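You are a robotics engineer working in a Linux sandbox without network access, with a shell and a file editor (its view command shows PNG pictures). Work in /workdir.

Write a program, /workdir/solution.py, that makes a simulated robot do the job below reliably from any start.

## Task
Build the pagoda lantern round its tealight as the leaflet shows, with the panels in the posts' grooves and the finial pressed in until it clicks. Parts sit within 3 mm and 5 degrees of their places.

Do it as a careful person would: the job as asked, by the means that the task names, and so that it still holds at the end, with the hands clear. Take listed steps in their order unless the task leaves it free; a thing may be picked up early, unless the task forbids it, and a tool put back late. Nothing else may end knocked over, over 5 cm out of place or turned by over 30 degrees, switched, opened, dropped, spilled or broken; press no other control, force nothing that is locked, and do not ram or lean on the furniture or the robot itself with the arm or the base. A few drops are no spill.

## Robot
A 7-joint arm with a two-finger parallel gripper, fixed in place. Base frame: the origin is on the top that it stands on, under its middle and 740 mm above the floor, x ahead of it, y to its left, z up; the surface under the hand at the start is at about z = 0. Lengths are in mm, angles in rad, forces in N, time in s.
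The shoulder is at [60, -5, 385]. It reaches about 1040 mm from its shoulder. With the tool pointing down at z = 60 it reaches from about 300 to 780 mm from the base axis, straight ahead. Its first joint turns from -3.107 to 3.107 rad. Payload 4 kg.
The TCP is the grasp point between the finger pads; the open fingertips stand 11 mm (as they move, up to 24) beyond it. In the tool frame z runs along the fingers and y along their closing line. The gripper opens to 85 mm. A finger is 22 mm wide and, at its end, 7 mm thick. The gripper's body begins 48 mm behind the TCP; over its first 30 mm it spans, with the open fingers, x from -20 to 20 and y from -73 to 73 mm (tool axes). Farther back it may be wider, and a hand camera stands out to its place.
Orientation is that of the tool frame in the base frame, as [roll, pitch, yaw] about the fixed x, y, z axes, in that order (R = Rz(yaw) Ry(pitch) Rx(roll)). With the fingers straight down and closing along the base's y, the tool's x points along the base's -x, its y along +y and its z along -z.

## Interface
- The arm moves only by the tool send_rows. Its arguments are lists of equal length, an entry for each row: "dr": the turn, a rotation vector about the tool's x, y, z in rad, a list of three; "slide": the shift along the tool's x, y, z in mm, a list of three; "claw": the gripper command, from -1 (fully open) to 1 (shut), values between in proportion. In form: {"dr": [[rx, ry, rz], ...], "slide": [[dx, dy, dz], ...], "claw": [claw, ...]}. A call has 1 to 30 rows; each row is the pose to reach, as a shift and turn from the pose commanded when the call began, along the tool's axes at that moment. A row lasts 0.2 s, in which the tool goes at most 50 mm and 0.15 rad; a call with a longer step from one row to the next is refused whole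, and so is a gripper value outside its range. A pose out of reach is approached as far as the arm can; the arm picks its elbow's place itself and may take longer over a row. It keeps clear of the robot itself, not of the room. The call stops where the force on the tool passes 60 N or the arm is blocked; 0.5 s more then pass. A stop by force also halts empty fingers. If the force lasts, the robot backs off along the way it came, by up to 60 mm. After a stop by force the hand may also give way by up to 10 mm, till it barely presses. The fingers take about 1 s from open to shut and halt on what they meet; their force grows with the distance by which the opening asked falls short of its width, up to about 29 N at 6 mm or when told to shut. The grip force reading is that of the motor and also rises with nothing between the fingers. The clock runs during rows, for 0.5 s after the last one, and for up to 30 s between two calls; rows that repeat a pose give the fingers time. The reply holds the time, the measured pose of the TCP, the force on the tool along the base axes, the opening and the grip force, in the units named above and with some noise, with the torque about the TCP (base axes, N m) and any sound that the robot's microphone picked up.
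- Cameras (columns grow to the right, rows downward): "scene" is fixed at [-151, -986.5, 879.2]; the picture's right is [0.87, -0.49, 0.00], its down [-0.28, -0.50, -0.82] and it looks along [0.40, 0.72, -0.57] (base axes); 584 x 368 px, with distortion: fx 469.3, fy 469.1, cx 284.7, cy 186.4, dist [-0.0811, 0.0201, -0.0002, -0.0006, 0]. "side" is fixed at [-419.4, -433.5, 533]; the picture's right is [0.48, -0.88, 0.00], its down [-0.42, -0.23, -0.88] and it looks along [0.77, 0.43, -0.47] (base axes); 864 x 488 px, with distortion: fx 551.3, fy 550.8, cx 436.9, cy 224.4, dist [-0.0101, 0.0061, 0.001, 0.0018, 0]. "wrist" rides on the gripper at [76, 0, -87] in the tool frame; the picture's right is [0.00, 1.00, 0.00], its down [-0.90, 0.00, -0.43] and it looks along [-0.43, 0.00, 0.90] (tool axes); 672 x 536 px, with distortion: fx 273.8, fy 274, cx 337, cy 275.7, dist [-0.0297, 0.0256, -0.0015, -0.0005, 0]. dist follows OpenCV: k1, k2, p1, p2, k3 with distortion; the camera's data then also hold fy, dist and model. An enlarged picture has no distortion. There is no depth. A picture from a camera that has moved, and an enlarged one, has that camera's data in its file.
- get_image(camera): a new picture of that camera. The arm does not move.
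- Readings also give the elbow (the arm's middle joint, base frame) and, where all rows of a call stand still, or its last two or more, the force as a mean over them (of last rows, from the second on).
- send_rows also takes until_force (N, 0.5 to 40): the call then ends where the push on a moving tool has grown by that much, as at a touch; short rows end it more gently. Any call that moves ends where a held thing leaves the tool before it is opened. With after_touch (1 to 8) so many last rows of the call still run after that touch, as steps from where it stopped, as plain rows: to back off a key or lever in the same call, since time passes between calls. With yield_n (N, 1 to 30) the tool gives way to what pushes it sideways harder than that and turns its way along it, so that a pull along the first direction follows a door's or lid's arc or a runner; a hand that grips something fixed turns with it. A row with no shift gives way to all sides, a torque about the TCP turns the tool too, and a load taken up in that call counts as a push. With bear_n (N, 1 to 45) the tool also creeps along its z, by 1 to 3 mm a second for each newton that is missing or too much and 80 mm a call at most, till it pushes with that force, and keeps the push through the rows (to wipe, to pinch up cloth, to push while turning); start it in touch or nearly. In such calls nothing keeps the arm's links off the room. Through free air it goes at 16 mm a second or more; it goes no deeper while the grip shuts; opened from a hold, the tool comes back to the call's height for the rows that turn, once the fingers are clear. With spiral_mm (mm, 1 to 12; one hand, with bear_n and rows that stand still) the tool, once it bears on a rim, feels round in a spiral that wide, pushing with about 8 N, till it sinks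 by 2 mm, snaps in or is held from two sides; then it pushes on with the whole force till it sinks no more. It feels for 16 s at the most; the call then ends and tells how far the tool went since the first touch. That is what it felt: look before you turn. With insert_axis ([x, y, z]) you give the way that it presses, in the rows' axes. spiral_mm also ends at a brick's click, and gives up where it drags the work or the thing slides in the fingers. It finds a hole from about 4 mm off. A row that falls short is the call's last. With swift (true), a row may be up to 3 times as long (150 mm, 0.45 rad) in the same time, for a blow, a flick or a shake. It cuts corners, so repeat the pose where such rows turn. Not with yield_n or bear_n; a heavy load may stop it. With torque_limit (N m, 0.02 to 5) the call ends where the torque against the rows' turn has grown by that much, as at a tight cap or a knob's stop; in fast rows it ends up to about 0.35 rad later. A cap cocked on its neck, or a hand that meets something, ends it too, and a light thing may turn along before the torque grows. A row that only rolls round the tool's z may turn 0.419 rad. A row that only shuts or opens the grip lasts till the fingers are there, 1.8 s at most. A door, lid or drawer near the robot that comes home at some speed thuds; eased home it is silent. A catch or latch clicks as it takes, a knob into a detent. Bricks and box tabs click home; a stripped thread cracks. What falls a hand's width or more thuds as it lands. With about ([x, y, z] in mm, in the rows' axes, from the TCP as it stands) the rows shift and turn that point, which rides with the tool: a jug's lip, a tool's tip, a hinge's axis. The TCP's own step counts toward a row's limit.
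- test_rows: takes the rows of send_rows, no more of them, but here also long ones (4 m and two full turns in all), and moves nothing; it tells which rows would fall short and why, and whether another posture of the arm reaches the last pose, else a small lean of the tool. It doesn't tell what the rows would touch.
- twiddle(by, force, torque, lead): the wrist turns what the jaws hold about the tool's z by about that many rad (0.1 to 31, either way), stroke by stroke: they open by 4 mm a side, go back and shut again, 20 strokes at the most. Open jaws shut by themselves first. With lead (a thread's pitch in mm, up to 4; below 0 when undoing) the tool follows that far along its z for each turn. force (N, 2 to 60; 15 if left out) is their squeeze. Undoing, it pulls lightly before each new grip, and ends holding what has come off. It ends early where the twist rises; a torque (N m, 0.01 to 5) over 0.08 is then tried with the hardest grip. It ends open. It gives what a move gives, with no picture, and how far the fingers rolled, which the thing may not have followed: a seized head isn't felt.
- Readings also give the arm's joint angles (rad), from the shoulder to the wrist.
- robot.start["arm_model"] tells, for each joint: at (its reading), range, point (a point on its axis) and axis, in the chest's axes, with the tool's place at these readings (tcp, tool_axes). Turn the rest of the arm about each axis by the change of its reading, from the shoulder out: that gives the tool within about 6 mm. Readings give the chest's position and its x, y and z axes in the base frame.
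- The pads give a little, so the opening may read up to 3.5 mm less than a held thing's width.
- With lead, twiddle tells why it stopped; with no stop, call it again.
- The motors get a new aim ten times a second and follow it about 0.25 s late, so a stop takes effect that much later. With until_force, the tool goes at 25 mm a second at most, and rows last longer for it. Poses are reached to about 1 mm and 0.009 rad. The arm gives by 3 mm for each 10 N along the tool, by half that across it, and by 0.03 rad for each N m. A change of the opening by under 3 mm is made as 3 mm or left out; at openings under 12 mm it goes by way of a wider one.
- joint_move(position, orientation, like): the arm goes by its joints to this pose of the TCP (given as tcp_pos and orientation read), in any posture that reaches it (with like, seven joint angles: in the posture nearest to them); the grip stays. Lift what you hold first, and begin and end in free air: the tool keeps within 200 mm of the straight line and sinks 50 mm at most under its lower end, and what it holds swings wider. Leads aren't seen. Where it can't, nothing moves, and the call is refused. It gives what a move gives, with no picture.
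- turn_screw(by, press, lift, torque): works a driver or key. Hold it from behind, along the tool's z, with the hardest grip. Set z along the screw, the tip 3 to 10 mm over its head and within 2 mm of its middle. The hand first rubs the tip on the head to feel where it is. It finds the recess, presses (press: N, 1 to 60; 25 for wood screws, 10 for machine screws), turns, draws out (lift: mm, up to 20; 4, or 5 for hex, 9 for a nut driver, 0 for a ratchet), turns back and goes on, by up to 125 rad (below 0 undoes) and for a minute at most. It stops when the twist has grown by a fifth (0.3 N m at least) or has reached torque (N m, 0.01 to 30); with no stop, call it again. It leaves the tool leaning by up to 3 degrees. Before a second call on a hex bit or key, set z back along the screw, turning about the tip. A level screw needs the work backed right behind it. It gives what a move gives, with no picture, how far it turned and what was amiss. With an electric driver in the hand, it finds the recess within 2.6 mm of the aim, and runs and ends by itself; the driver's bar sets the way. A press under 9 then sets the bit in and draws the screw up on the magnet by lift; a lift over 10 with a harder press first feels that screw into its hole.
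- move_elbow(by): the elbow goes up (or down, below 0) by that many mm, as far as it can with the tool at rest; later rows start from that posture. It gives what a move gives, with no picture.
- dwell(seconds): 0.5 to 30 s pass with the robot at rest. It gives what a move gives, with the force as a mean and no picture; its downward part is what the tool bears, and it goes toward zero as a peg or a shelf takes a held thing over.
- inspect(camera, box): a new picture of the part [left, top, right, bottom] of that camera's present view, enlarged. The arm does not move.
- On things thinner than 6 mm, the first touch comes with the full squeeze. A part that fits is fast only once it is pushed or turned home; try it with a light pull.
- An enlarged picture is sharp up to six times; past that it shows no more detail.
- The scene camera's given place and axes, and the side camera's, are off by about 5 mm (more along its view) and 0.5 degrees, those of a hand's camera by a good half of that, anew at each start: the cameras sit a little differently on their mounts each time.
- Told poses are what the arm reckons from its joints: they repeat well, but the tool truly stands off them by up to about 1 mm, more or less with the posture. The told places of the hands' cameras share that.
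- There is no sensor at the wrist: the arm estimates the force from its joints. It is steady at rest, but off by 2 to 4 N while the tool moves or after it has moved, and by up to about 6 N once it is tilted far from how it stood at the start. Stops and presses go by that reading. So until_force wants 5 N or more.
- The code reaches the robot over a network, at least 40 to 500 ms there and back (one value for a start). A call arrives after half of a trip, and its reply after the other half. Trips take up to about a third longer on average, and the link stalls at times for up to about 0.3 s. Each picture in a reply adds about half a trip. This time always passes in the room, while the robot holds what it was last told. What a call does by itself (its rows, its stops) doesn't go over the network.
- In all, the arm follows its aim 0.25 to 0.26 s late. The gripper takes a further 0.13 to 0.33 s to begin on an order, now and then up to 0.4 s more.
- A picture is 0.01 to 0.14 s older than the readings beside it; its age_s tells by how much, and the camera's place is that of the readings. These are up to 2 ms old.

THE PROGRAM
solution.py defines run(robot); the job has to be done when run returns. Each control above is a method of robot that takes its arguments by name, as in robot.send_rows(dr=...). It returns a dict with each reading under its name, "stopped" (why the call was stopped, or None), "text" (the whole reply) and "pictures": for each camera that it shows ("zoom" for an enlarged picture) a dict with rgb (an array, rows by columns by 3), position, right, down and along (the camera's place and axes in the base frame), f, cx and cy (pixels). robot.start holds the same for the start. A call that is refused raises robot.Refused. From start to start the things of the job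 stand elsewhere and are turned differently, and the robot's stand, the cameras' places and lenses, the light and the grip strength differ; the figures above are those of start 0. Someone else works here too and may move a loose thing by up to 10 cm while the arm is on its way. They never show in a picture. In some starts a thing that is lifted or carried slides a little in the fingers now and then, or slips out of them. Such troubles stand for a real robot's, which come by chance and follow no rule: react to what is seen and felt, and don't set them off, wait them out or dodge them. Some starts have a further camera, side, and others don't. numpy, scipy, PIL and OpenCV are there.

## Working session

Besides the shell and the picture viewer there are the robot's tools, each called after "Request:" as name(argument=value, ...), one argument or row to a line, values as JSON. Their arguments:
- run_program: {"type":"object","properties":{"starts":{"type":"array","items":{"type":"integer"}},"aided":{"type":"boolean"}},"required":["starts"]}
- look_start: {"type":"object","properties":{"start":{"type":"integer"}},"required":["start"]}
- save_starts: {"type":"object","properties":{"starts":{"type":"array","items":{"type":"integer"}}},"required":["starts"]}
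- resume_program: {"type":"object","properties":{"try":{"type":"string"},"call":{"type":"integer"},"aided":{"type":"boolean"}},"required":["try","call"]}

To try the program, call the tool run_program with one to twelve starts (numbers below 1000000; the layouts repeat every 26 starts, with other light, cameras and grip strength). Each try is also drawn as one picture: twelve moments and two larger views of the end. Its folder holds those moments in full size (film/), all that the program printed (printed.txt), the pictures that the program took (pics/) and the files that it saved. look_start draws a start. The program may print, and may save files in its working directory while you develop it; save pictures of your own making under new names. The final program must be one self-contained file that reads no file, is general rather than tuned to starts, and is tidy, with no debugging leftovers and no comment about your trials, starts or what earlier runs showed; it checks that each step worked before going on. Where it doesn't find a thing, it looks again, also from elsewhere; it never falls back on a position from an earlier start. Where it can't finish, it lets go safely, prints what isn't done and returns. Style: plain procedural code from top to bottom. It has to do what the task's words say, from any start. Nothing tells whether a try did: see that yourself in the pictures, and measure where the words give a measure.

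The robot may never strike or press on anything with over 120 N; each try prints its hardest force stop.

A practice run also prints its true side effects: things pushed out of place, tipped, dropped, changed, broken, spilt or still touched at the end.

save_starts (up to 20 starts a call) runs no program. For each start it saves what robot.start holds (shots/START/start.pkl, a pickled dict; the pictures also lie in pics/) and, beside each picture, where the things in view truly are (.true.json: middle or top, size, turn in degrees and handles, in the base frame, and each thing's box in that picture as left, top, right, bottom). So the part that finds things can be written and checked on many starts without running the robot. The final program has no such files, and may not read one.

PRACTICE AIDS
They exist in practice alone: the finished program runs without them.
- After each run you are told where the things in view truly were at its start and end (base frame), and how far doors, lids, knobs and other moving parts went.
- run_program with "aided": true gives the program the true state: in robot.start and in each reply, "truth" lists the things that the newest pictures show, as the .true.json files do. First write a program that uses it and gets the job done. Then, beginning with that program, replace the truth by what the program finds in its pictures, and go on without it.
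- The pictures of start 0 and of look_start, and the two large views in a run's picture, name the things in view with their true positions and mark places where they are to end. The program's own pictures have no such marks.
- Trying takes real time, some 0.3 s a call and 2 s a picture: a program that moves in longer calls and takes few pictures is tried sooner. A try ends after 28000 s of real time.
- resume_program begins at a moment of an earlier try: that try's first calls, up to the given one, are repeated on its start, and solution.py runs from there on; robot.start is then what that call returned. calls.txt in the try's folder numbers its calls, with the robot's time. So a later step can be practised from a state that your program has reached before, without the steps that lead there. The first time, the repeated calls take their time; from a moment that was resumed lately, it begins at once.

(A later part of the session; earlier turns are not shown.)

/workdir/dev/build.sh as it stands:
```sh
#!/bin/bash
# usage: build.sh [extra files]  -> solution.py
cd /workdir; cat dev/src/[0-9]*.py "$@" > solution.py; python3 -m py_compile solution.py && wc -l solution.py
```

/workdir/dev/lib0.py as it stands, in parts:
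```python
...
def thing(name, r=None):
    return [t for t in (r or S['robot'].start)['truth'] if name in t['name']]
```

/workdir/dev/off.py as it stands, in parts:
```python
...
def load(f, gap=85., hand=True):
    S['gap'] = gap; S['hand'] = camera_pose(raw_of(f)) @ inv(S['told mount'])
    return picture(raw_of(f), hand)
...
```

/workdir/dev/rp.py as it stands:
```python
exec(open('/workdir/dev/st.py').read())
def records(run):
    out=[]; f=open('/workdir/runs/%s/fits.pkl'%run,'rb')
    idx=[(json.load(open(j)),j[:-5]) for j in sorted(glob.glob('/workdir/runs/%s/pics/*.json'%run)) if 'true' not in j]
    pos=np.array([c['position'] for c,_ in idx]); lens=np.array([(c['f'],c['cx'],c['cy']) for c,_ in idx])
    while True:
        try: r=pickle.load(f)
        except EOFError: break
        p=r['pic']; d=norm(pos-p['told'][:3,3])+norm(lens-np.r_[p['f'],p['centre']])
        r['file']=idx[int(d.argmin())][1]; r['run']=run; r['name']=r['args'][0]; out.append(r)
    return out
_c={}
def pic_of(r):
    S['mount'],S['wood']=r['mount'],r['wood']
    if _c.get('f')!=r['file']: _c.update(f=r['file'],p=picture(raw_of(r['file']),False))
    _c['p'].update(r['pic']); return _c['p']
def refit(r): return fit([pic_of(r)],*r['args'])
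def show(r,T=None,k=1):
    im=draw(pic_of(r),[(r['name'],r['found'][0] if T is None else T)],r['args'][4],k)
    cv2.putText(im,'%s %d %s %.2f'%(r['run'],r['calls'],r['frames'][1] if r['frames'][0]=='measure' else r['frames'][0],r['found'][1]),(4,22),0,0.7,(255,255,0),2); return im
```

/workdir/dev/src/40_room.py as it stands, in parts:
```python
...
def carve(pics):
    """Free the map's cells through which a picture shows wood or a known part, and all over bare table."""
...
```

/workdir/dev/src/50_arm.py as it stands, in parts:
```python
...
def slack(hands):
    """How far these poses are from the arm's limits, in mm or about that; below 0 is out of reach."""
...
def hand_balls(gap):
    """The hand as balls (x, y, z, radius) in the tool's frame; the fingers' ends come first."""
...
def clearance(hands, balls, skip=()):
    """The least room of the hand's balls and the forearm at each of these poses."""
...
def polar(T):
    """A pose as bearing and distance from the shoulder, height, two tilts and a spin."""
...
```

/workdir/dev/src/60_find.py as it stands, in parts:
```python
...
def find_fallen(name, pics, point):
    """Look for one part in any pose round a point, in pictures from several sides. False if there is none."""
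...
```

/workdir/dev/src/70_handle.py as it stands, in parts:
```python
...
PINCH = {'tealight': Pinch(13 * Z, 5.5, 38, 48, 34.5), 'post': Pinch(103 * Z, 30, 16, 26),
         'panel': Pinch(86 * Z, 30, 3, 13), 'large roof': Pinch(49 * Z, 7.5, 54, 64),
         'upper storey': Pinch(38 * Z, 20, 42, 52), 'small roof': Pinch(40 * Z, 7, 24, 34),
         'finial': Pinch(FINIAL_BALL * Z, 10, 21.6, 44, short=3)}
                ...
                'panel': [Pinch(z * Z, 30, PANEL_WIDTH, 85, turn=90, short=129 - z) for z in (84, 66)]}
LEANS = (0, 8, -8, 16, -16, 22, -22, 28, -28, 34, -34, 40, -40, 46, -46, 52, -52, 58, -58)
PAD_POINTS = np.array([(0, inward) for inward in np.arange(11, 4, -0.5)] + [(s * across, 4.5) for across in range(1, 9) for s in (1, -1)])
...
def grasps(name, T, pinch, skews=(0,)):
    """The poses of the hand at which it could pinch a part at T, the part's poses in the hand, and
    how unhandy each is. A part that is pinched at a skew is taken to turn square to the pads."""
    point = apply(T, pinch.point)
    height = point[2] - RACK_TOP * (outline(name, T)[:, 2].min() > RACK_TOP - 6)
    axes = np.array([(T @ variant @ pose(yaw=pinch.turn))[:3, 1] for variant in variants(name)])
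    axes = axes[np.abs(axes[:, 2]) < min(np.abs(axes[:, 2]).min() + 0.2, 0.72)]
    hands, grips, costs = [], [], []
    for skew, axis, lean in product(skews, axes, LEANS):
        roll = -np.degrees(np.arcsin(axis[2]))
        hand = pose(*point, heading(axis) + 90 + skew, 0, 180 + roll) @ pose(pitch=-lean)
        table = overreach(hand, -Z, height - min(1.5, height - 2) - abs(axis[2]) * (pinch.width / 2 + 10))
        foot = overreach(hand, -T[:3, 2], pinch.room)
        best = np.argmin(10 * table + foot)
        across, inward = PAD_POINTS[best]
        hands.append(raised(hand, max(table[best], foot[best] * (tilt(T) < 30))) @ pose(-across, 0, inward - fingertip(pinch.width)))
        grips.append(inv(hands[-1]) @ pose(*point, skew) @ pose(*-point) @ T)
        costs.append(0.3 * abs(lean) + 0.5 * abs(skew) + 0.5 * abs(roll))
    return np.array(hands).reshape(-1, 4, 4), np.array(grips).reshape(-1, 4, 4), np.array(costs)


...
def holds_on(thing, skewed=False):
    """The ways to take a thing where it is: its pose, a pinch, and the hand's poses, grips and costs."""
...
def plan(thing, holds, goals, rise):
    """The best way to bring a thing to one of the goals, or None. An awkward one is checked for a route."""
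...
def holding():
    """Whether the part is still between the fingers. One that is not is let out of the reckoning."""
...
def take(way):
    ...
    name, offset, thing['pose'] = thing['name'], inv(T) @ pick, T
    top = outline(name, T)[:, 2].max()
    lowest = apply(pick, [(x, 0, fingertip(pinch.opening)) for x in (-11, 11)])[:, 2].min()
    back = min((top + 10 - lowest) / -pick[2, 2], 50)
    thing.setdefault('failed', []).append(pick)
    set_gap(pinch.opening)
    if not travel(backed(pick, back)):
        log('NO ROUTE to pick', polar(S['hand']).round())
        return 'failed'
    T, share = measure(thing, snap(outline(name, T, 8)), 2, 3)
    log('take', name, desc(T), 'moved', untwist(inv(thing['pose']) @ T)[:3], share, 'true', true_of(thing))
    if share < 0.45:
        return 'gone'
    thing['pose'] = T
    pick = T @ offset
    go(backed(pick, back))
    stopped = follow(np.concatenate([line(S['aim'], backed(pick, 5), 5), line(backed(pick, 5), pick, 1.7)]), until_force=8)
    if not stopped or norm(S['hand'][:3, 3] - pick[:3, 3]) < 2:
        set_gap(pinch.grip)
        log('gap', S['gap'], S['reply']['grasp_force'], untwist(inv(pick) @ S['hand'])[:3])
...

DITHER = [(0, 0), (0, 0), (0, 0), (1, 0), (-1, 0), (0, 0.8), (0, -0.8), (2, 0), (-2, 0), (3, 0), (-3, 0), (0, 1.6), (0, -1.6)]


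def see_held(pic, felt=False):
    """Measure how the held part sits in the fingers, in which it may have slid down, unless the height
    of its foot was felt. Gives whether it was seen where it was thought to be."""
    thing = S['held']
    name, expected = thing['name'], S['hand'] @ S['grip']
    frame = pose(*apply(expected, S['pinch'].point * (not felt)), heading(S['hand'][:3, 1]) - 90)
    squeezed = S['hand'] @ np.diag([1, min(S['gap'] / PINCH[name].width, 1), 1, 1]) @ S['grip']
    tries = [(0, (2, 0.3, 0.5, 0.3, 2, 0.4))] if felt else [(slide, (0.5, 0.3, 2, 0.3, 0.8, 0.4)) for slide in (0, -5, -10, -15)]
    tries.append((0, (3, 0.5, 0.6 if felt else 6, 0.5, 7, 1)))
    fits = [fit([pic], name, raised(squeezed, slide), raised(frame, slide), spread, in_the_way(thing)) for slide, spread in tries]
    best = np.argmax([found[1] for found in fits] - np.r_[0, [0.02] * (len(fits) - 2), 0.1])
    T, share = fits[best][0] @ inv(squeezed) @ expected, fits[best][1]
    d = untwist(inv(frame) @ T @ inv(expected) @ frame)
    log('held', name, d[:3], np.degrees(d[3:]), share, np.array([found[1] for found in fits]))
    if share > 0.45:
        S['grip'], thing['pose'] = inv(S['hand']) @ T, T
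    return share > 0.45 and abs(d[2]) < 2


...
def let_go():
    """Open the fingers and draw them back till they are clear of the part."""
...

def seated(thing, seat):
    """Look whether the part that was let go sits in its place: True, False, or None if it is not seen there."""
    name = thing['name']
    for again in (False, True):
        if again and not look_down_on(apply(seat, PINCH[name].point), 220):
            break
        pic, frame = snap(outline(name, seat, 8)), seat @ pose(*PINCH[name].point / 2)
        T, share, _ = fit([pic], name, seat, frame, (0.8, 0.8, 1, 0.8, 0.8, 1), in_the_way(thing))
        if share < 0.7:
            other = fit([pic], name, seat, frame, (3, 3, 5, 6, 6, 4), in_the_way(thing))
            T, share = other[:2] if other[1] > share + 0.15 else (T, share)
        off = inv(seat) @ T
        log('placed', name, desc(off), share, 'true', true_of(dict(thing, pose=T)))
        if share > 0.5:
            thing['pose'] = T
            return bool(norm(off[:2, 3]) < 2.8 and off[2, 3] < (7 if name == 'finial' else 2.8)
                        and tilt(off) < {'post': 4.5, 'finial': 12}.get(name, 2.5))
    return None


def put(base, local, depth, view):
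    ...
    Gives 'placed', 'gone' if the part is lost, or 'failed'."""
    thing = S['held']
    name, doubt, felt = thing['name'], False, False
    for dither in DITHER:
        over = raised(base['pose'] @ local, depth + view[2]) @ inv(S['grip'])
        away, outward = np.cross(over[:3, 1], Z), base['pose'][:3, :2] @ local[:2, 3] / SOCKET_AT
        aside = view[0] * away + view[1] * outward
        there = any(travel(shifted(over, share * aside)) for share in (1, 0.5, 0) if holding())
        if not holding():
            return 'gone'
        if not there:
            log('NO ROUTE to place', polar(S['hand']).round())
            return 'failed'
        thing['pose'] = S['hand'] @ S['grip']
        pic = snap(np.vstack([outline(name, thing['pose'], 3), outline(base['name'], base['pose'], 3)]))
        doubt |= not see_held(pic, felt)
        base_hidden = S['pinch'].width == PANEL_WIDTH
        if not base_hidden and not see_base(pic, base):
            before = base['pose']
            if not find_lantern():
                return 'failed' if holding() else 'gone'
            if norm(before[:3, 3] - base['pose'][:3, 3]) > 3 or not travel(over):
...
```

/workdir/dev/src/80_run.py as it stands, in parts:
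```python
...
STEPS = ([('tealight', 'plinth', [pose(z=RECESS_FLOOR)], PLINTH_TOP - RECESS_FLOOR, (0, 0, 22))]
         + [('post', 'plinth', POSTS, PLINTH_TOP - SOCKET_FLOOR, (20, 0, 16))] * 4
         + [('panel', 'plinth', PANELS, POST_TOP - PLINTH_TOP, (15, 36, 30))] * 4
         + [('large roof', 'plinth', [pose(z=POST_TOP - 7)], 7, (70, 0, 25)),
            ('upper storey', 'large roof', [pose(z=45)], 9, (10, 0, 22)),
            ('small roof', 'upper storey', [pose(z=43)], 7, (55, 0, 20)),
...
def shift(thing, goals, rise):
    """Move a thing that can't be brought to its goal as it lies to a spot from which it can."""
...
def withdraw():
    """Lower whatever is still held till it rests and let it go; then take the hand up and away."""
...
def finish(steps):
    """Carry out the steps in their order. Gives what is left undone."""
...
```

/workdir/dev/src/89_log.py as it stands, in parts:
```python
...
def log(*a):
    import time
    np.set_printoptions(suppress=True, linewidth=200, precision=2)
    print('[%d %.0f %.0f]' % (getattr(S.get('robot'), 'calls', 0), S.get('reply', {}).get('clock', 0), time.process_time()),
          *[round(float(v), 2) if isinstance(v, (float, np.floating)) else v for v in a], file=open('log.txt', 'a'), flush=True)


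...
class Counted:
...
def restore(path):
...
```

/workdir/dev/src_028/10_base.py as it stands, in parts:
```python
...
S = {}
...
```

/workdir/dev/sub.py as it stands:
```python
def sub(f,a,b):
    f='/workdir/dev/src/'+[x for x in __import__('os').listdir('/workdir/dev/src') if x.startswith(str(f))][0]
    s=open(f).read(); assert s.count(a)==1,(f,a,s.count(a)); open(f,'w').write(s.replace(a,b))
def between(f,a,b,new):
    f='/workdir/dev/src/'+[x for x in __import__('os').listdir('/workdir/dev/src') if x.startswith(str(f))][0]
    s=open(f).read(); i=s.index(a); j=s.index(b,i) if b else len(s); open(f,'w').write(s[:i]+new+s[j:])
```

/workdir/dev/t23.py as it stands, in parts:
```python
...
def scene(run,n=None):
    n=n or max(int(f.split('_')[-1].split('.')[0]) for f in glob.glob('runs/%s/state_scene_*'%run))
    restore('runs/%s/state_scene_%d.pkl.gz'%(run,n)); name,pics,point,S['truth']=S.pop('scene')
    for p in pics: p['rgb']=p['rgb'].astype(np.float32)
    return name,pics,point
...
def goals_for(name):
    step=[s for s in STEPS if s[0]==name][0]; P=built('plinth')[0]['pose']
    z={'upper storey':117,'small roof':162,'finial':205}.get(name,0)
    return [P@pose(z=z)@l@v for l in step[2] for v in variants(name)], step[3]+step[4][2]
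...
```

View /workdir/out/a.png

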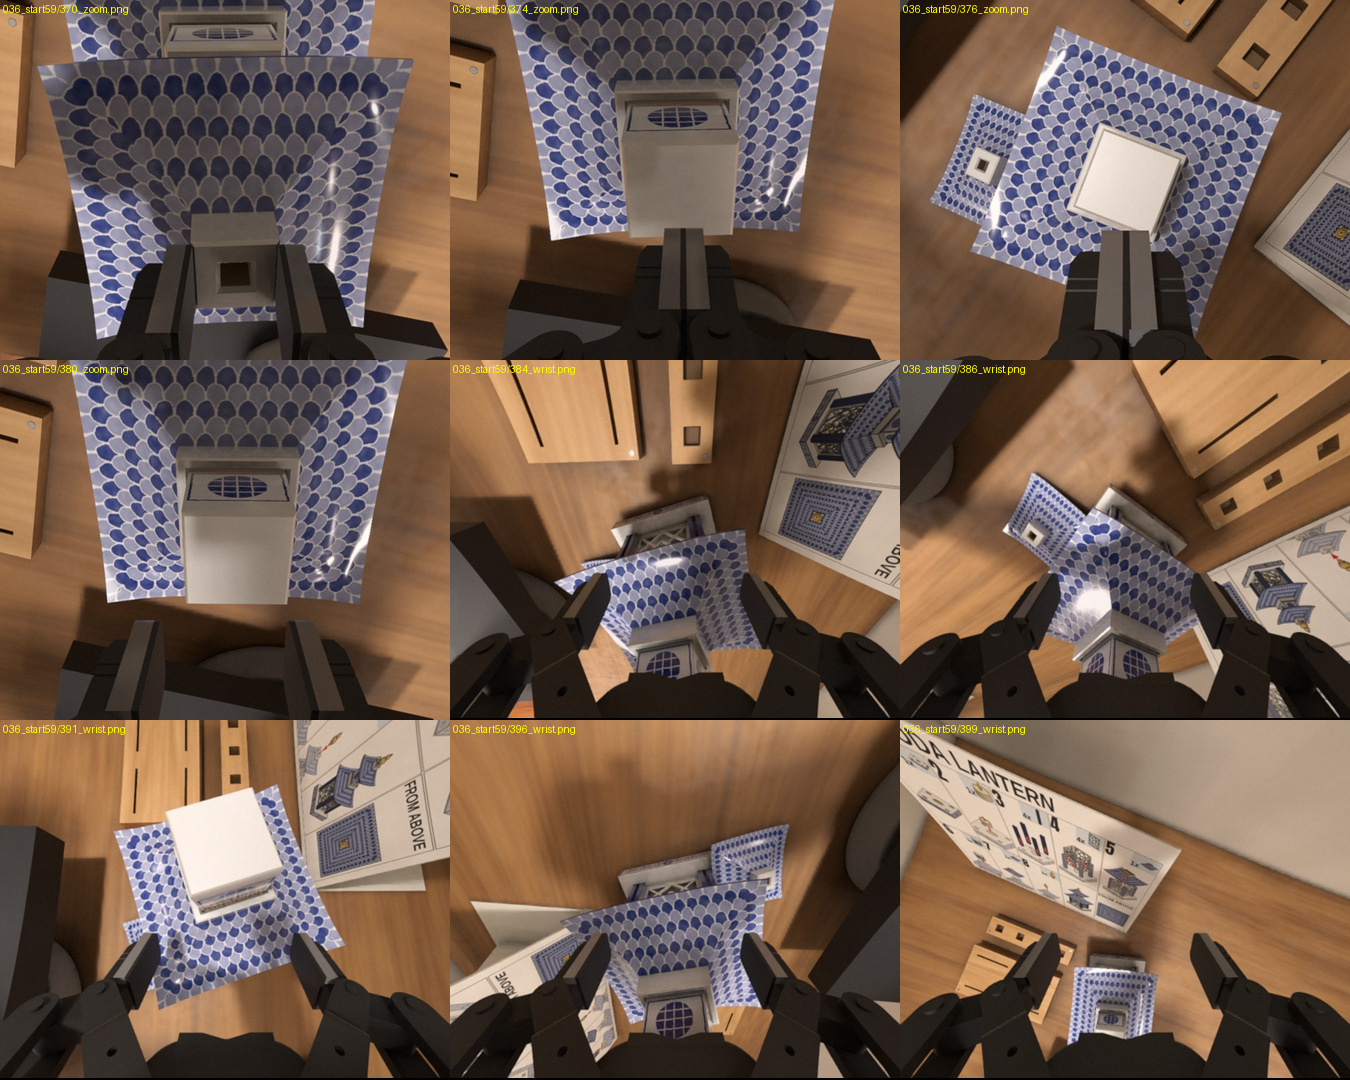

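```bash
cd /workdir && python3 - <<'E'
import glob,re,collections
sl=collections.defaultdict(list); lost=collections.defaultdict(list); takes=collections.Counter()
for f in sorted(glob.glob('runs/0[23][0-9]_*/log.txt')):
    n=int(f[5:8])
    if n<23 or n in (31,32,33): continue
    L=open(f).read().split('\n'); drop=any('NOTE dropped' in l for l in L)
    ev=[]
    for l in L:
        m=re.match(r'\[(\d+) \d+ \d+\] held ([a-z ]+) \[([^\]]+)\]',l)
        if m:
            d=list(map(float,m[3].split()))
            if d[2]<-2.2: sl[m[2]].append(round(-d[2],1)); ev.append('%s:%.0f'%(m[2].split()[-1] if 'roof' not in m[2] else m[2][0]+'roof',-d[2]))
        m=re.match(r'\[(\d+) \d+ \d+\] LOST ([a-z ]+) \[([^\]]+)\]',l)
        if m and not drop: lost[m[2]].append((f[5:-8],round(float(m[3].split()[2])))); ev.append('LOST '+m[2])
        m=re.match(r'\[(\d+) \d+ \d+\] take ([a-z ]+) \[',l)
        if m: takes[m[2]]+=1
    if ev: print(f[5:-8],ev)
for k in takes: print(k,takes[k],sorted(sl[k]),lost[k])
E
```

```text
023_start7 ['panel:6', 'LOST panel', 'lroof:4', 'sroof:9']
024_start3 ['panel:6']
027_start11 ['post:22']
027_start12 ['panel:5']
027_start13 ['panel:4', 'panel:4', 'lroof:4', 'sroof:4']
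027_start14 ['LOST panel', 'finial:11']
027_start17 ['LOST post']
028_start19 ['panel:2']
028_start23 ['panel:6', 'lroof:7']
028_start3 ['post:13', 'panel:5', 'panel:5', 'sroof:6']
028_start6 ['finial:3']
030_start11 ['LOST panel']
030_start12 ['panel:5']
034_start17 ['panel:2', 'panel:4']
034_start23 ['panel:3', 'lroof:6']
035_start28 ['post:3', 'panel:12', 'panel:5', 'LOST large roof', 'lroof:6', 'sroof:6']
035_start29 ['LOST large roof', 'lroof:3']
035_start37 ['post:13', 'post:6', 'panel:3', 'LOST finial']
035_start46 ['LOST large roof']
036_start49 ['LOST large roof', 'storey:9']
036_start58 ['finial:3']
036_start59 ['sroof:7', 'LOST small roof']
036_start65 ['panel:17', 'storey:6']
036_start66 ['panel:3', 'panel:9', 'LOST finial']
tealight 56 [] []
post 212 [2.5, 6.5, 12.9, 13.0, 22.4] [('027_start17', 263)]
panel 199 [2.2, 2.5, 3.0, 3.1, 3.3, 3.5, 4.0, 4.4, 4.8, 4.8, 5.0, 5.3, 5.3, 5.6, 6.4, 6.5, 8.7, 11.6, 16.7] [('023_start7', 136), ('027_start14', 136), ('030_start11', 137)]
large roof 65 [3.0, 4.3, 4.4, 5.5, 6.3, 7.0] [('035_start28', 168), ('035_start29', 184), ('035_start46', 78), ('036_start49', 212)]
upper storey 42 [5.8, 8.8] []
small roof 45 [3.8, 6.0, 6.3, 6.6, 9.5] [('036_start59', 269)]
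finial 52 [2.8, 2.8, 11.0] [('035_start37', 119), ('036_start66', 320)]
```

```bash
cd /workdir && sed 's/  */ /g' runs/036_start66/log.txt | awk -F'[][ ]' '$2>=268 && $2<=312' | grep -v "post top" | cut -c1-170 | head -60; echo; sed 's/  */ /g' runs/036_start66/log.txt | awk -F'[][ ]' '$2>=385' | cut -c1-170 | head -60
```

```text
[268 578 46] take panel [265.16 521.86 6.8 0.09 -0.05 89.86] moved [-1.31 -0.19 0.54] 0.89 true None
[272 586 46] gap 2.8 37.6 [ 0.03 0.07 -0.39]
[276 594 47] held panel [-0.52 0.14 -8.74] [-0.31 0.91 0.35] 0.77 [0.65 0.62 0.77 0.74 0.77]
[276 594 48] base plinth [158.86 332.88 0.48 0.06 0.02 -4.16] [-0.02 -0.2 -0.53] 0.85
[278 601 48] lined up [0.26 0.24] [ 0.18 -0.02 0.06]
[279 604 48] lowered [ 0.64 0.41 93.12] [0.17 0.01 0.42] True [-0.7, -0.4, 0.2]
[280 605 48] lowered [ 0.86 0.89 92.92] [ 0.16 -0.17 0.43] True [-0.6, -0.4, -0.8]
[280 605 48] MISSED panel 92.92 feeling
[283 609 48] held panel [ 0.2 -0.01 0.21] [ 0.19 -2.42 -0.13] 0.67 [0.67 0.68]
[283 609 49] base plinth [158.88 332.96 0.47 0.06 0.01 -4.16] [ 0.01 0.08 -0.01] 0.89
[285 615 49] lined up [-0.34 -0.13] [-0.15 0.33 -0.1 ]
[286 618 49] lowered [ -0.64 0.33 101.02] [-0.1 0.18 0.35] True [0.5, -1.5, -0.3]
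[286 618 49] MISSED panel 101.02 
[289 621 49] held panel [ 0.95 -0.07 0.41] [-0.04 -0.24 -0.12] 0.77 [0.77 0.76]
[289 621 50] base plinth [159. 332.83 0.38 0.05 -0.01 -4.13] [ 0.13 -0.11 -0.09] 0.92
[291 627 50] lined up [ 0.18 -0.38] [ 0.03 -0.3 -0.13]
[292 630 50] lowered [ 0.71 0.64 100.8 ] [0.09 0.01 0.15] True [-0.4, -1.5, -1.1]
[292 630 50] MISSED panel 100.8 
[295 633 50] held panel [0.5 0.05 0.67] [-0.03 -0.29 0.01] 0.87 [0.87 0.85]
[295 633 51] base plinth [158.92 332.81 0.37 0.03 -0.01 -4.11] [-0.08 -0.03 -0. ] 0.88
[297 639 51] lined up [ 0.37 -0.42] [-0.08 -0.14 -0.22]
[298 642 51] lowered [ -0.67 0.11 100.98] [-0.14 -0.08 0. ] True [-0.8, -2.2, 0.4]
[298 642 51] MISSED panel 100.98 
[301 645 51] held panel [ 4.29 -0.01 -1.21] [-0.05 -1.49 -0.03] 0.86 [0.86 0.86]
[301 645 52] base plinth [158.94 332.66 0.52 0.02 0. -4.16] [ 0.03 -0.15 0.14] 0.88
[303 651 52] lined up [-0.2 -0.22] [-0.03 0.21 0.12]
[305 660 52] lowered [-0.73 -0.05 -0.06] [-0.03 0.2 -0.13] True [-0.8, -1.9, 1.7]
[308 664 52] placed panel [ 0.1 -0.09 -0.08 0.26 -0. -0.32] 0.9 true None
[308 664 52] plan panel cost 10.18 pick [ 72. 668. 107. -0. -0. 18.] place [ 72. 304. 254. -1. -0. -76.]
[311 670 53] take panel [265.33 634.86 7.69 0.02 0.19 89.92] moved [ 0.36 -0.09 -0.09] 0.98 true None

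[388 850 61] examine holder [ 247.5 -360. 0. ] -> [ 253.85 -369.12 -0. 0.01 0. 10.1 ] 0.09
[389 850 62] examine holder [ 247.5 -395. 0. ] -> [ 240.42 -389.29 0.1 -0.01 0. 2.93] 0.11
[389 850 62] plan finial cost 43.34 pick [-48. 343. 27. -45. 10. 78.] place [ 71. 353. 296. 57. 16. 105.]
[389 850 62] plan finial cost 43.36 pick [-48. 337. 27. -44. -14. 108.] place [ 71. 353. 296. 57. 16. 105.]
[389 850 62] plan finial cost 38.13 pick [-48. 329. 24. -39. -43. -42.] place [ 71. 340. 300. 41. -24. -120.]
[389 850 62] plan finial cost 40.22 pick [-51. 333. 27. 36. -29. 51.] place [ 71. 353. 296. 57. 16. -75.]
[389 850 62] plan finial cost 54.38 pick [-52. 338. 25. 51. -7. -98.] place [ 71. 353. 298. 51. 14. 105.]
[389 850 63] plan finial cost 32.71 pick [-44. 382. 28. -22. 1. 87.] place [-49. 342. 58. -22. 4. 79.]
[393 863 63] take finial [ 350.24 -266.73 17.17 179.93 74.42 9.76] moved [-0.8 0.09 -0.6 ] 0.78 true None
[397 872 63] gap 22.4 42.9 [-0.43 -0.47 0.01]
[401 879 64] held finial [-0.01 -0.26 0.06] [-0. 0.2 -0.02] 0.61 [0.61 0.62 0.14 0.13 0.7 ]
[402 883 64] set down 0.68
[404 887 64] plan finial cost 54.38 pick [-52. 338. 25. 51. -7. -98.] place [ 71. 353. 298. 51. 14. 105.]
[409 902 64] take finial [ 298.42 -249.86 16.97 -179.94 75.03 28.92] moved [-0.54 0.43 -0.58] 0.57 true None
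[413 911 64] gap 21.6 43.3 [ 0.31 0.15 -0.26]
[416 920 65] REPLY send_rows stopped in row 18: the held thing left the tool; the commanded pose is now the measured one {'heard': 'thud'}
[416 924 65] LOST finial [309. 243.5 319.6 179.99 0.36 105.55] true None
[444 977 69] examine finial [ 255.43 360.43 -135. ] -> [ 259.32 355. 16.83 179.88 74.59 -123.67] 0.77
[444 977 71] fallen finial [272.27 386.56 -4.81 -36.94 -20.26 147.11] 0.62
[444 977 72] fallen finial [ 260.32 355.63 18.92 171.62 71.69 -130.79] 0.76
[444 977 73] fallen finial [ 280.64 357.63 29.17 -135.46 14.01 25.63] 0.48
[444 977 73] FOUND finial [ 260.32 355.63 18.92 171.62 71.69 -130.79] 108.1 0.76 [272.64 374.97 11.96] true None
[444 977 73] plan finial cost 48.47 pick [ 60. 440. 28. 1. 34. -2.] place [ 71. 353. 295. 71. 20. 105.]
[449 995 75] take finial [259.92 356.09 18.89 179.91 -71.76 56.26] moved [ 0.03 -0.58 0.18] 0.8 true None
[453 1004 75] gap 21.6 42.9 [ 0.37 -0.12 0.07]
[454 1006 79] NO ROUTE to place [ 60. 440. 43. 3. 34. -4.]
[456 1016 79] held finial [ 0.26 0.02 -0.67] [-0.03 1.83 0.22] 0.82 [0.82 0.82 0.26 0.2 0.83]
[457 1020 79] set down 0.94
[465 1038 81] lantern [159.12 332.96 117.28 -0.05 0.09 175.7 ] 0.69
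[465 1038 81] plan finial cost 43.38 pick [ 54. 455. 27. 42. -19. -114.] place [ 71. 351. 296. 57. 15. 105.]
[470 1053 82] take finial [ 308.99 396.6 17.28 -179.98 -74.35 -58.95] moved [1.13 1.23 0.44] 0.71 true None
[474 1062 82] gap 21.1 42.4 [ 0.45 -0.22 -0.25]
[482 1082 83] held finial [ 0.21 -0.15 -0.39] [0.01 0.21 0. ] 0.61 [0.61 0.5 0.55 0.33 0.58]
[482 1082 83] base small roof [160.39 334.62 206.63 0.2 -0.04 85.87] [ 2.33 -1.18 0.05] 0.72
[484 1086 83] lined up [0.25 0.31] [ 0. -0.14 0.05]
[485 1090 83] lowered [0.39 0.28 1.09] [0.37 0.1 0.13] True [1.4, -0.2, 0.7]
[488 1094 83] placed finial [ 0.15 -0.2 0.17 -0.04 0.28 0. ] 0.87 true None
[491 1104 84] finial [159.71 334.38 242.27 -0.38 -0.01 -4.13] 0.92
[493 1109 84] touch [-0.35 0.94 -1.38] [-1.5, -0.9, -0.9]
[494 1111 84] press 3.0 [-0.05 0.54 -1.48] [-2.3, -0.2, 3.7] False
[495 1113 84] press 5.0 [-0.35 2.54 -2.18] [-2.4, -1.3, 12.8] False
[496 1113 84] REPLY send_rows None {'heard': 'snap'}
[496 1116 84] press 7.0 [ 0.35 0.74 -3.08] [-1.9, -2.3, 24.3] True
[497 1119 84] press 9.0 [ 0.35 2.14 -3.58] [0.1, -4.9, 39.5] True
[499 1124 84] END rss 438
```

```bash
cd /workdir && cat dev/t23.py; cat dev/resume.sh; cat dev/st.py | head -40; grep -h "slid\|in recess" runs/03*/log.txt | head
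```

```text
exec(open('/workdir/dev/why.py').read())
import time
def scene(run,n=None):
    n=n or max(int(f.split('_')[-1].split('.')[0]) for f in glob.glob('runs/%s/state_scene_*'%run))
    restore('runs/%s/state_scene_%d.pkl.gz'%(run,n)); name,pics,point,S['truth']=S.pop('scene')
    for p in pics: p['rgb']=p['rgb'].astype(np.float32)
    return name,pics,point
def log(*a):
    if a[0] in ('FOUND',): print(*[np.round(v,1) if isinstance(v,(float,np.ndarray)) else v for v in a])
def goals_for(name):
    step=[s for s in STEPS if s[0]==name][0]; P=built('plinth')[0]['pose']
    z={'upper storey':117,'small roof':162,'finial':205}.get(name,0)
    return [P@pose(z=z)@l@v for l in step[2] for v in variants(name)], step[3]+step[4][2]
def take(w):
    global WAY; WAY=w; return 'x'
for run,n in (('032_start13',None),('032_start4',127),('032_start7',110),('032_start7',580),('032_start7',443),('032_start1',493),('031_start0',373)):
    if not glob.glob('runs/%s/state_scene_%s.pkl.gz'%(run,n or '*')): print('no',run,n); continue
    name,pics,point=scene(run,n); print('==',run,n,name); t=time.time()
    if not find_fallen(name,pics,point): continue
    th=S['things'][-1]; carve(pics); goals,rise=goals_for(name); WAY=plan(th,holds_on(th),goals,rise); how='direct'
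    if not WAY: how='shift'; shift(th,goals,rise)
    print(how,WAY and round(WAY.cost),round(time.time()-t))
#!/bin/bash
# usage: resume.sh state-file  -> solution.py that goes on from that state
cd /workdir; cat > /tmp/res.py <<EOT


def run(robot):
    restore('/workdir/$1')
    S["robot"] = Counted(robot, S["calls"])
    undone = finish(STEPS[len([t for t in S['things'] if t.get('built')]) - 1:])
    withdraw()
    print(undone)
EOT
dev/build.sh /tmp/res.py
exec(open('/workdir/dev/off.py').read())
def log(*a): print(*a)
def state(run, tag):
    restore(glob.glob('/workdir/runs/%s/state_%s_*.pkl.gz' % (run, tag))[0])
def zoom(run, n, gap=85.):
    f = glob.glob('/workdir/runs/%s/pics/%03d_*.png' % (run, n))[0][:-4]
    return load(f, gap)
[131 276 28] in recess [-0.07  0.14  0.34] [-2.8, 1.3, 2.0]
[132 280 28] slid [41.33 14.34  2.74] [-10.6, -3.2, 8.2]
[134 303 29] in recess [0.22 0.12 0.11] [-0.7, 0.1, -0.2]
[135 307 29] slid [-8.08 46.42  2.21] [1.1, -7.5, 4.5]
```

```bash
cd /workdir && cat dev/why.py; cat > dev/t27.py <<'E'
exec(open('/workdir/dev/t23.py').read().split("for run,n in")[0])
name,pics,point=scene('036_start59',345)
find_fallen(name,pics,point); th=S['things'][-1]; carve(pics)
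pickle.dump(th,open('/tmp/th59.pkl','wb'))
print(holds_on(th,True))
LEANS=tuple(range(-76,77,4))
picks,grips,cost=grasps(name,th['pose'],PINCH[name])
b=hand_balls(34)
for h in picks:
    s=slack(h[None])[0]
    if s>-15: print(polar(h).round(),round(s),clearance(h[None],b[:32],(th,)).round(),clearance(h[None],b[32:],(th,)).round())
E
python3 dev/t27.py | head -70
```

```text
exec(open('/workdir/dev/rp.py').read())
def last_state(run):
    fs=sorted(glob.glob('/workdir/runs/%s/state_*'%run),key=lambda f:int(f.split('_')[-1].split('.')[0])); restore(fs[-1]); return fs[-1]
def why(hands,width,thing,leans=None,top=8):
    balls=hand_balls(PINCH[thing["name"]].opening); rows=[]
    stages=[hands,backed(hands,25),backed(hands,50),pose(z=30)@hands]
    reach=np.min([slack(s) for s in stages],axis=0)
    fing=np.min([clearance(s,balls[:FINGER_BALLS],(thing,)) for s in stages],axis=0)
    body=np.min([clearance(s,balls[FINGER_BALLS:],(thing,)) for s in stages],axis=0)
    D=S['distance']; S['distance']=D*0+200
    body2=np.min([clearance(s,balls[FINGER_BALLS:],(thing,)) for s in stages],axis=0); S['distance']=D
    for i in np.argsort(-np.minimum(np.minimum(reach,body2),10))[:top]:
        print(polar(hands[i]).round(),None if leans is None else leans[i],'reach %.0f fingers %.1f body %.1f nomap %.1f'%(reach[i],fing[i],body[i],body2[i]))
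def hmap(k=4,box=None):
    F=S['distance']==0
    H=F.shape[2]-np.argmax(F[:,:,::-1],axis=2); H[~F.any(axis=2)]=0
    im=cv2.applyColorMap((H*8).astype(np.uint8),cv2.COLORMAP_JET)[:,:,::-1].copy(); im[S['walls']<0]//=3
    for t in S['things']:
        c=np.rint((middle(t)[:2]-MAP_CORNER[:2])/CELL).astype(int); im[c[0],c[1]]=255
    im[46,90]=(255,0,255)
    return cv2.resize(im[::-1,::-1],None,fx=k,fy=k,interpolation=0)Traceback (most recent call last):
  File "/workdir/dev/t27.py", line 3, in <module>
    find_fallen(name,pics,point); th=S['things'][-1]; carve(pics)
    ~~~~~~~~~~~^^^^^^^^^^^^^^^^^
  File "/workdir/dev/src/60_find.py", line 231, in find_fallen
    log('FOUND', name, desc(best), tilt(best), best_share, middle(S['things'][-1]), 'true', true_of(S['things'][-1]))
                                                                                            ~~~~~~~^^^^^^^^^^^^^^^^^
  File "/workdir/dev/src/89_log.py", line 21, in true_of
    found = [t for t in S.get('truth', []) if key in t['name']]
                        ~~~~~^^^^^^^^^^^^^
TypeError: 'NoneType' object is not iterable
```

```bash
cd /workdir && sed -i "s/for t in S.get('truth', \[\]) if key/for t in S.get('truth') or [] if key/" dev/src/89_log.py && python3 dev/t27.py | head -70
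```

```text
FOUND small roof [231.5  77.7   7.1 -15.   -0.2 104.8] 14.9 0.9 [228.7  76.9  26.8] true None
[]
[ 25. 177.  66.   2.  12. -10.] -14 [40.] [-27.]
[ 25. 179.  66.   3.  16. -10.] 9 [40.] [-38.]
[ 25. 179.  66.   4.  20. -10.] 10 [40.] [-38.]
[ 25. 180.  66.   4.  24. -10.] 18 [40.] [-37.]
[ 25. 182.  66.   5.  28. -10.] 29 [40.] [-29.]
[ 25. 183.  65.   6.  31. -10.] 40 [40.] [-33.]
[ 24. 185.  65.   6.  35. -10.] 50 [38.] [-35.]
[ 24. 186.  65.   7.  39. -10.] 59 [36.] [-42.]
[ 24. 187.  64.   8.  43. -10.] 69 [27.] [-44.]
[ 24. 188.  63.   8.  47.  -9.] 78 [9.] [-49.]
[ 24. 190.  62.   9.  51.  -9.] 85 [-8.] [-45.]
[ 24. 191.  62.   9.  55.  -9.] 84 [-20.] [-48.]
[ 24. 192.  60.  10.  59.  -9.] 76 [-27.] [-54.]
[ 24. 193.  59.  10.  63.  -9.] 67 [-33.] [-53.]
[ 24. 194.  58.  11.  67.  -9.] 59 [-41.] [-51.]
[ 24. 195.  57.  12.  71.  -9.] 51 [-48.] [-56.]
[ 24. 196.  54.  12.  75.  -9.] 43 [-52.] [-58.]
[ 25. 179.  66.   3.  16. 170.] -11 [40.] [-13.]
```

```bash
cd /workdir && sed -i "s/axes = axes\[np.abs(axes\[:, 2\]) < min(np.abs(axes\[:, 2\]).min() + 0.2, 0.72)\]/axes = axes[np.abs(axes[:, 2]) < np.clip(np.abs(axes[:, 2]).min() + 0.2, 0.45 * (MODELS[name]['turns'] > 0), 0.72)]/" dev/src/70_handle.py && python3 dev/t27.py | awk '$0!~/-10.\]|-9.\]/' | head -70
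```

```text
FOUND small roof [231.5  77.7   7.1 -15.   -0.2 104.8] 14.9 0.9 [228.7  76.9  26.8] true None
[]
[  31.  180.   55.  -75.   16. -118.] 8 [29.] [-4.]
[  30.  179.   57.  -71.   14. -117.] 10 [30.] [-4.]
[  30.  178.   58.  -68.   11. -115.] 12 [30.] [-4.]
[  30.  178.   59.  -64.    9. -114.] 15 [30.] [-5.]
[  30.  177.   60.  -61.    7. -113.] 18 [30.] [-7.]
[  29.  177.   61.  -57.    5. -112.] 23 [30.] [-13.]
[  29.  176.   62.  -53.    3. -111.] 29 [30.] [-18.]
[  28.  176.   63.  -50.    1. -110.] 36 [30.] [-21.]
[  28.  175.   63.  -46.   -1. -109.] 39 [30.] [-20.]
[  28.  175.   64.  -42.   -3. -108.] 23 [30.] [-19.]
[  27.  175.   64.  -38.   -5. -107.] 1 [30.] [-17.]
[ 22. 172.  63.  43. -18. -91.] -7 [30.] [-6.]
[ 22. 172.  63.  47. -17. -90.] 14 [30.] [-3.]
[ 21. 172.  62.  51. -17. -89.] 35 [30.] [1.]
[ 21. 172.  61.  55. -16. -88.] 49 [30.] [5.]
[ 21. 172.  60.  59. -15. -87.] 57 [30.] [10.]
[ 20. 173.  59.  63. -14. -86.] 64 [30.] [13.]
[ 20. 173.  58.  67. -13. -85.] 72 [30.] [4.]
[ 20. 173.  57.  72. -12. -84.] 80 [30.] [-6.]
[ 19. 173.  55.  76. -11. -83.] 85 [29.] [-16.]
[ 19. 173.  55.  76. -11.  97.] 21 [29.] [25.]
[ 20. 173.  57.  72. -12.  96.] 24 [30.] [24.]
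[ 20. 173.  58.  67. -13.  95.] 28 [30.] [20.]
[ 20. 173.  59.  63. -14.  94.] 33 [30.] [15.]
[ 21. 172.  60.  59. -15.  93.] 40 [30.] [10.]
[ 21. 172.  61.  55. -16.  92.] 48 [30.] [5.]
[ 21. 172.  62.  51. -17.  91.] 35 [30.] [1.]
[ 22. 172.  63.  47. -17.  90.] 14 [30.] [-3.]
[ 22. 172.  63.  43. -18.  89.] -7 [30.] [-6.]
[ 27. 175.  64. -38.  -5.  73.] 1 [30.] [-17.]
[ 28. 175.  64. -42.  -3.  72.] 23 [30.] [-19.]
[ 28. 175.  63. -46.  -1.  71.] 39 [30.] [-20.]
[ 28. 176.  63. -50.   1.  70.] 46 [30.] [-21.]
[ 29. 176.  62. -53.   3.  69.] 54 [30.] [-18.]
[ 29. 177.  61. -57.   5.  68.] 62 [30.] [-13.]
[ 30. 177.  60. -61.   7.  67.] 71 [30.] [-7.]
[ 30. 178.  59. -64.   9.  66.] 79 [30.] [-5.]
[ 30. 178.  58. -68.  11.  65.] 85 [30.] [-4.]
[ 30. 179.  57. -71.  14.  63.] 85 [30.] [-6.]
[ 31. 180.  55. -75.  16.  62.] 77 [29.] [-16.]
[ 25. 179.  66.   3.  16. 170.] -11 [40.] [-13.]
```

```bash
cd /workdir && for f in runs/02[3-9]_*/log.txt runs/03[0456]_*/log.txt; do grep -B5 -E "MISSED (large|small) roof|MISSED upper" $f | grep -E "held|MISSED" | sed 's/  */ /g' | cut -c1-130; done | head -50
```

```text
[282 628 55] MISSED large roof 6.06 feeling
[347 792 61] MISSED large roof 6.32 feeling
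[391 889 66] held small roof [-0.11 0.37 -6.03] [-0. -0.32 -0.12] 0.82 [0.82 0.79 0.79 0.73 0.78]
[394 897 66] MISSED small roof 6.99 feeling
[292 662 72] MISSED large roof 6.81 feeling
[328 765 56] held upper storey [-0.31 -0.12 -8.81] [0. 0.19 0.09] 0.85 [0.43 0.85 0.85 0.85 0.85]
[331 773 56] MISSED upper storey 10.22 feeling
[314 788 53] held small roof [ 0.1 -0.04 -6.64] [-2.79 -2.86 0.05] 0.77 [0.33 0.34 0.51 0.48 0.77]
[317 797 53] MISSED small roof 7.25 feeling
[318 787 56] held upper storey [ 0.8 0.04 -5.75] [ 0.1 -2.2 0.05] 0.8 [0.8 0.8 0.8 0.28 0.68]
[321 795 56] MISSED upper storey 9.78 feeling
```

```bash
cd /workdir && python3 - <<'E'
import glob,re,collections,numpy as np
D=collections.defaultdict(list)
for f in sorted(glob.glob('runs/0[23][0-9]_*/log.txt')):
    n=int(f[5:8])
    if n<27 or n in (31,32,33): continue
    for l in open(f):
        m=re.match(r'\[(\d+) \d+ \d+\] (placed|base|take|examine|held) ([a-z ]+) \[.*\] ([01]\.\d+)( true.*| \[.*\])?$',l.strip())
        if m: D[m[2],m[3]].append(float(m[4]))
for k in sorted(D):
    v=np.sort(D[k]); 
    if k[0]=='examine': print(k,len(v),v[(v>0.4)&(v<0.8)][:30])
    else: print(k,len(v),v[:9],np.median(v))
E
```

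```text
('base', 'large roof') 33 [0.92 0.92 0.92 0.93 0.94 0.95 0.96 0.96 0.96] 0.98
('base', 'plinth') 414 [0.59 0.59 0.69 0.75 0.75 0.76 0.8  0.82 0.84] 0.95
('base', 'small roof') 36 [0.58 0.61 0.64 0.64 0.65 0.66 0.69 0.69 0.71] 0.78
('base', 'upper storey') 33 [0.6  0.6  0.64 0.71 0.72 0.73 0.73 0.74 0.74] 0.81
('examine', 'finial') 48 [0.41 0.41 0.69 0.7  0.72 0.74 0.74 0.74 0.74 0.76 0.76 0.76 0.77 0.77
 0.77 0.78 0.78 0.78 0.78 0.78 0.79 0.79 0.79]
('examine', 'holder') 106 [0.41 0.45]
('examine', 'large roof') 47 [0.54]
('examine', 'panel') 193 [0.42 0.72 0.77 0.79]
('examine', 'plinth') 52 [0.47 0.47 0.5 ]
('examine', 'post') 217 [0.66 0.68 0.68 0.7  0.72 0.73 0.74 0.76 0.76 0.77 0.78 0.78]
('examine', 'small roof') 45 []
('examine', 'tealight') 44 []
('examine', 'upper storey') 74 [0.41 0.43 0.49]
('held', 'finial') 45 [0.32 0.35 0.37 0.41 0.43 0.47 0.51 0.6  0.61] 0.76
('held', 'large roof') 38 [0.78 0.8  0.81 0.81 0.83 0.83 0.84 0.86 0.86] 0.95
('held', 'panel') 170 [0.67 0.69 0.7  0.71 0.71 0.72 0.72 0.72 0.72] 0.88
('held', 'post') 165 [0.72 0.73 0.79 0.79 0.8  0.8  0.81 0.81 0.82] 0.93
('held', 'small roof') 33 [0.74 0.75 0.77 0.77 0.77 0.77 0.78 0.79 0.79] 0.81
('held', 'tealight') 41 [0.74 0.74 0.74 0.76 0.76 0.77 0.78 0.78 0.78] 0.83
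('held', 'upper storey') 34 [0.71 0.76 0.76 0.77 0.79 0.79 0.79 0.79 0.8 ] 0.84
('placed', 'finial') 30 [0.78 0.79 0.79 0.8  0.8  0.81 0.83 0.84 0.86] 0.875
('placed', 'large roof') 35 [0.87 0.87 0.88 0.89 0.89 0.91 0.91 0.92 0.92] 0.97
('placed', 'panel') 146 [0.75 0.76 0.77 0.79 0.81 0.82 0.83 0.83 0.85] 0.975
('placed', 'post') 156 [0.38 0.42 0.83 0.85 0.86 0.86 0.86 0.87 0.87] 0.94
('placed', 'small roof') 32 [0.46 0.59 0.79 0.82 0.82 0.82 0.83 0.84 0.84] 0.85
('placed', 'tealight') 41 [0.66 0.7  0.71 0.74 0.74 0.75 0.76 0.76 0.77] 0.83
('placed', 'upper storey') 31 [0.71 0.74 0.77 0.78 0.79 0.8  0.82 0.83 0.84] 0.86
('take', 'finial') 43 [0.18 0.26 0.45 0.46 0.53 0.57 0.59 0.7  0.7 ] 0.78
('take', 'large roof') 40 [0.17 0.84 0.86 0.86 0.86 0.89 0.9  0.91 0.92] 0.96
('take', 'panel') 149 [0.72 0.79 0.79 0.8  0.81 0.81 0.81 0.81 0.82] 0.94
('take', 'post') 164 [0.28 0.29 0.29 0.3  0.3  0.3  0.31 0.33 0.81] 0.94
('take', 'small roof') 35 [0.06 0.23 0.27 0.29 0.81 0.81 0.82 0.84 0.85] 0.87
('take', 'tealight') 44 [0.   0.03 0.06 0.75 0.75 0.79 0.81 0.81 0.82] 0.84
('take', 'upper storey') 33 [0.1  0.73 0.74 0.76 0.77 0.78 0.79 0.81 0.83] 0.86
```

```bash
cd /workdir && cat > /tmp/e.py <<'E'
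exec(open('/workdir/dev/sub.py').read())
sub('70',"LEANS = (0, 8, -8, 16, -16, 22, -22, 28, -28, 34, -34, 40, -40, 46, -46, 52, -52, 58, -58)",
 "LEANS = (0, *(s * lean for lean in (8, *range(16, 71, 6)) for s in (1, -1)))")
sub('70',"""    of its foot was felt. Gives whether it was seen where it was thought to be.\"\"\"""","""    of its foot was felt. Gives whether that height is sure: a slide is seen well only on the wide roofs.\"\"\"""")
sub('70',"    return share > 0.45 and abs(d[2]) < 2\n","    return (share > 0.45 and abs(d[2]) < 2) or (share > 0.65 and 'roof' in name)\n")
sub('70','''def seated(thing, seat):
    """Look whether the part that was let go sits in its place: True, False, or None if it is not seen there."""''','''def seated(thing, seat, least):
    """Look whether a part sits in its place: True, False, or None if less than that share of it is seen there."""''')
sub('70',"""        if share > 0.5:
            thing['pose'] = T
            return bool(""","""        if share > least:
            thing['pose'] = T
            return bool(""")
sub('70',"""        if not holding():
            break
        if not feeling and height < (depth - 2.5 if felt else max(depth - 10, 2.5 + S['pinch'].short)):
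            let_go()
            break
""","""        if not holding():
            return OUTCOME[seated(thing, seat, 0.68)]
        if not feeling and height < (depth - 2.5 if felt else max(depth - 10, 2.5 + S['pinch'].short)):
            let_go()
            return OUTCOME[seated(thing, seat, 0.5)]
""")
sub('70',"""    else:
        return 'failed'
    return {True: 'placed', False: 'failed', None: 'gone'}[seated(thing, seat)]
""","""    return 'failed'
""")
sub('70',"""(0, 1.6), (0, -1.6)]
""","""(0, 1.6), (0, -1.6)]
OUTCOME = {True: 'placed', False: 'failed', None: 'gone'}
""")
E
python3 /tmp/e.py && cat > dev/t27.py <<'E'
exec(open('/workdir/dev/t23.py').read().split("for run,n in")[0])
def log(*a): print(*[np.round(v,1) if isinstance(v,(float,np.ndarray)) else v for v in a])
name,pics,point=scene('036_start59',345)
th=pickle.load(open('/tmp/th59.pkl','rb')); S['things'].append(th); carve(pics)
print(LEANS)
goals,rise=goals_for(name); WAY=plan(th,holds_on(th),goals,rise); print(WAY and WAY.cost)
shift(th,goals,rise); print(WAY and WAY.cost)
E
python3 dev/t27.py | tail -8 | cut -c1-200; sed -n '/^32[2-7] /p;/^34[3-9] /p' runs/036_start59/calls.txt
```

```text
plan small roof cost 9.8 pick [-11. 309.  59.  -3.  16.  11.] place [ 27. 296. 292.   3.  16. -11.]
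plan small roof cost 11.6 pick [-11. 309.  59. -10.  12.  41.] place [ 27. 296. 292.   3.  16. -11.]
plan small roof cost 9.8 pick [-12. 309.  59.   5.  15. -18.] place [ 27. 296. 292.   3.  16. -11.]
plan small roof cost 9.8 pick [-11. 309.  59.  -3.  16.  11.] place [ 27. 296. 292.   3.  16. -11.]
plan small roof cost 11.6 pick [-11. 309.  59. -10.  12.  41.] place [ 27. 296. 292.   3.  16. -11.]
plan small roof cost 9.8 pick [-12. 309.  59.   5.  15. -18.] place [ 27. 296. 292.   3.  16. -11.]
plan small roof cost 64.7 pick [ 20. 173.  59.  63. -14. -86.] place [-14. 309.  84.  62.  15. -76.]
64.67519241258503
322 806.0 s send_rows
323 810.9 s send_rows
324 811.3 s inspect
325 817.4 s send_rows
326 817.9 s inspect
327 821.1 s send_rows
343 864.2 s move_elbow
344 866.3 s send_rows
345 866.7 s get_image
346 875.5 s send_rows
347 876.7 s send_rows
348 877.1 s get_image
349 877.8 s inspect
```

```bash
cd /workdir && python3 dev/t27.py | head -4 | cut -c1-200; cat > /tmp/res.py <<'E'


def run(robot):
    restore('/workdir/runs/036_start59/state_scene_345.pkl.gz')
    name, pics, point, _ = S.pop('scene')
    for p in pics: p['rgb'] = p['rgb'].astype(np.float32)
    S["robot"] = Counted(robot, S["calls"])
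    find_fallen(name, pics, point)
    carve(pics)
    undone = finish(STEPS[len([t for t in S['things'] if t.get('built')]) - 1:])
    withdraw()
    print(undone)
E
dev/build.sh /tmp/res.py
```

```text
(0, 8, -8, 16, -16, 22, -22, 28, -28, 34, -34, 40, -40, 46, -46, 52, -52, 58, -58, 64, -64, 70, -70)
plan small roof cost 56.1 pick [ 20. 173.  59.  63. -14. -86.] place [ 30. 296. 287. -62.  15.  76.]
56.13941599994834
plan small roof cost 9.8 pick [-11. 309.  59.  -3.  16.  11.] place [ 27. 296. 292.   3.  16. -11.]
2094 solution.py
```

Request:
resume_program(
  try="036_start59",
  call=345,
)

```text
start 59: the program ran to its end; ended at 942 s after 13 calls; force stops 0; side effects: none; picture: runs/037_start59/film.png
truly, at the start (base frame, mm): lantern plinth middle [320.0, 136.0, 12.0], turned -164.0 degrees; battery tealight middle [537.0, -82.0, 17.0], turned 12.0 degrees; grooved post middle [345.0, 451.0, 66.0], turned -90.0 degrees; fretwork panel middle [185.0, 436.0, 57.0], turned -90.0 degrees; grooved post middle [345.0, 397.0, 66.0], turned -90.0 degrees; fretwork panel middle [185.0, 324.0, 57.0], turned -90.0 degrees; grooved post middle [345.0, 343.0, 66.0], turned -90.0 degrees; fretwork panel middle [265.0, 436.0, 57.0], turned -90.0 degrees; grooved post middle [345.0, 289.0, 66.0], turned -90.0 degrees; fretwork panel middle [265.0, 324.0, 57.0], turned -90.0 degrees; large roof middle [138.0, -227.0, 27.0], turned -53.0 degrees; upper storey middle [329.0, -170.0, 25.0], turned 64.0 degrees; small roof middle [414.0, -445.0, 23.0], turned -105.0 degrees; brass finial middle [432.0, -93.0, 10.0], turned 16.0 degrees
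truly, at the end (base frame, mm): lantern plinth middle [320.0, 136.0, 12.0], turned -164.0 degrees; battery tealight middle [320.0, 136.0, 35.0], turned -84.0 degrees; grooved post middle [290.0, 81.0, 66.0], turned -164.0 degrees; fretwork panel middle [333.0, 93.0, 73.0], turned -164.0 degrees; grooved post middle [375.0, 106.0, 66.0], turned 107.0 degrees; fretwork panel middle [278.0, 123.0, 73.0], turned -73.0 degrees; grooved post middle [266.0, 166.0, 66.0], turned -164.0 degrees; fretwork panel middle [362.0, 148.0, 73.0], turned -74.0 degrees; grooved post middle [350.0, 191.0, 66.0], turned -74.0 degrees; fretwork panel middle [308.0, 179.0, 73.0], turned -164.0 degrees; large roof middle [321.0, 135.0, 144.0], turned 106.0 degrees; upper storey middle [321.0, 136.0, 187.0], turned -164.0 degrees; small roof middle [220.0, 74.0, 29.0], turned -165.0 degrees; brass finial middle [432.0, -93.0, 10.0], turned 16.0 degrees
not in place: small roof, finial
```

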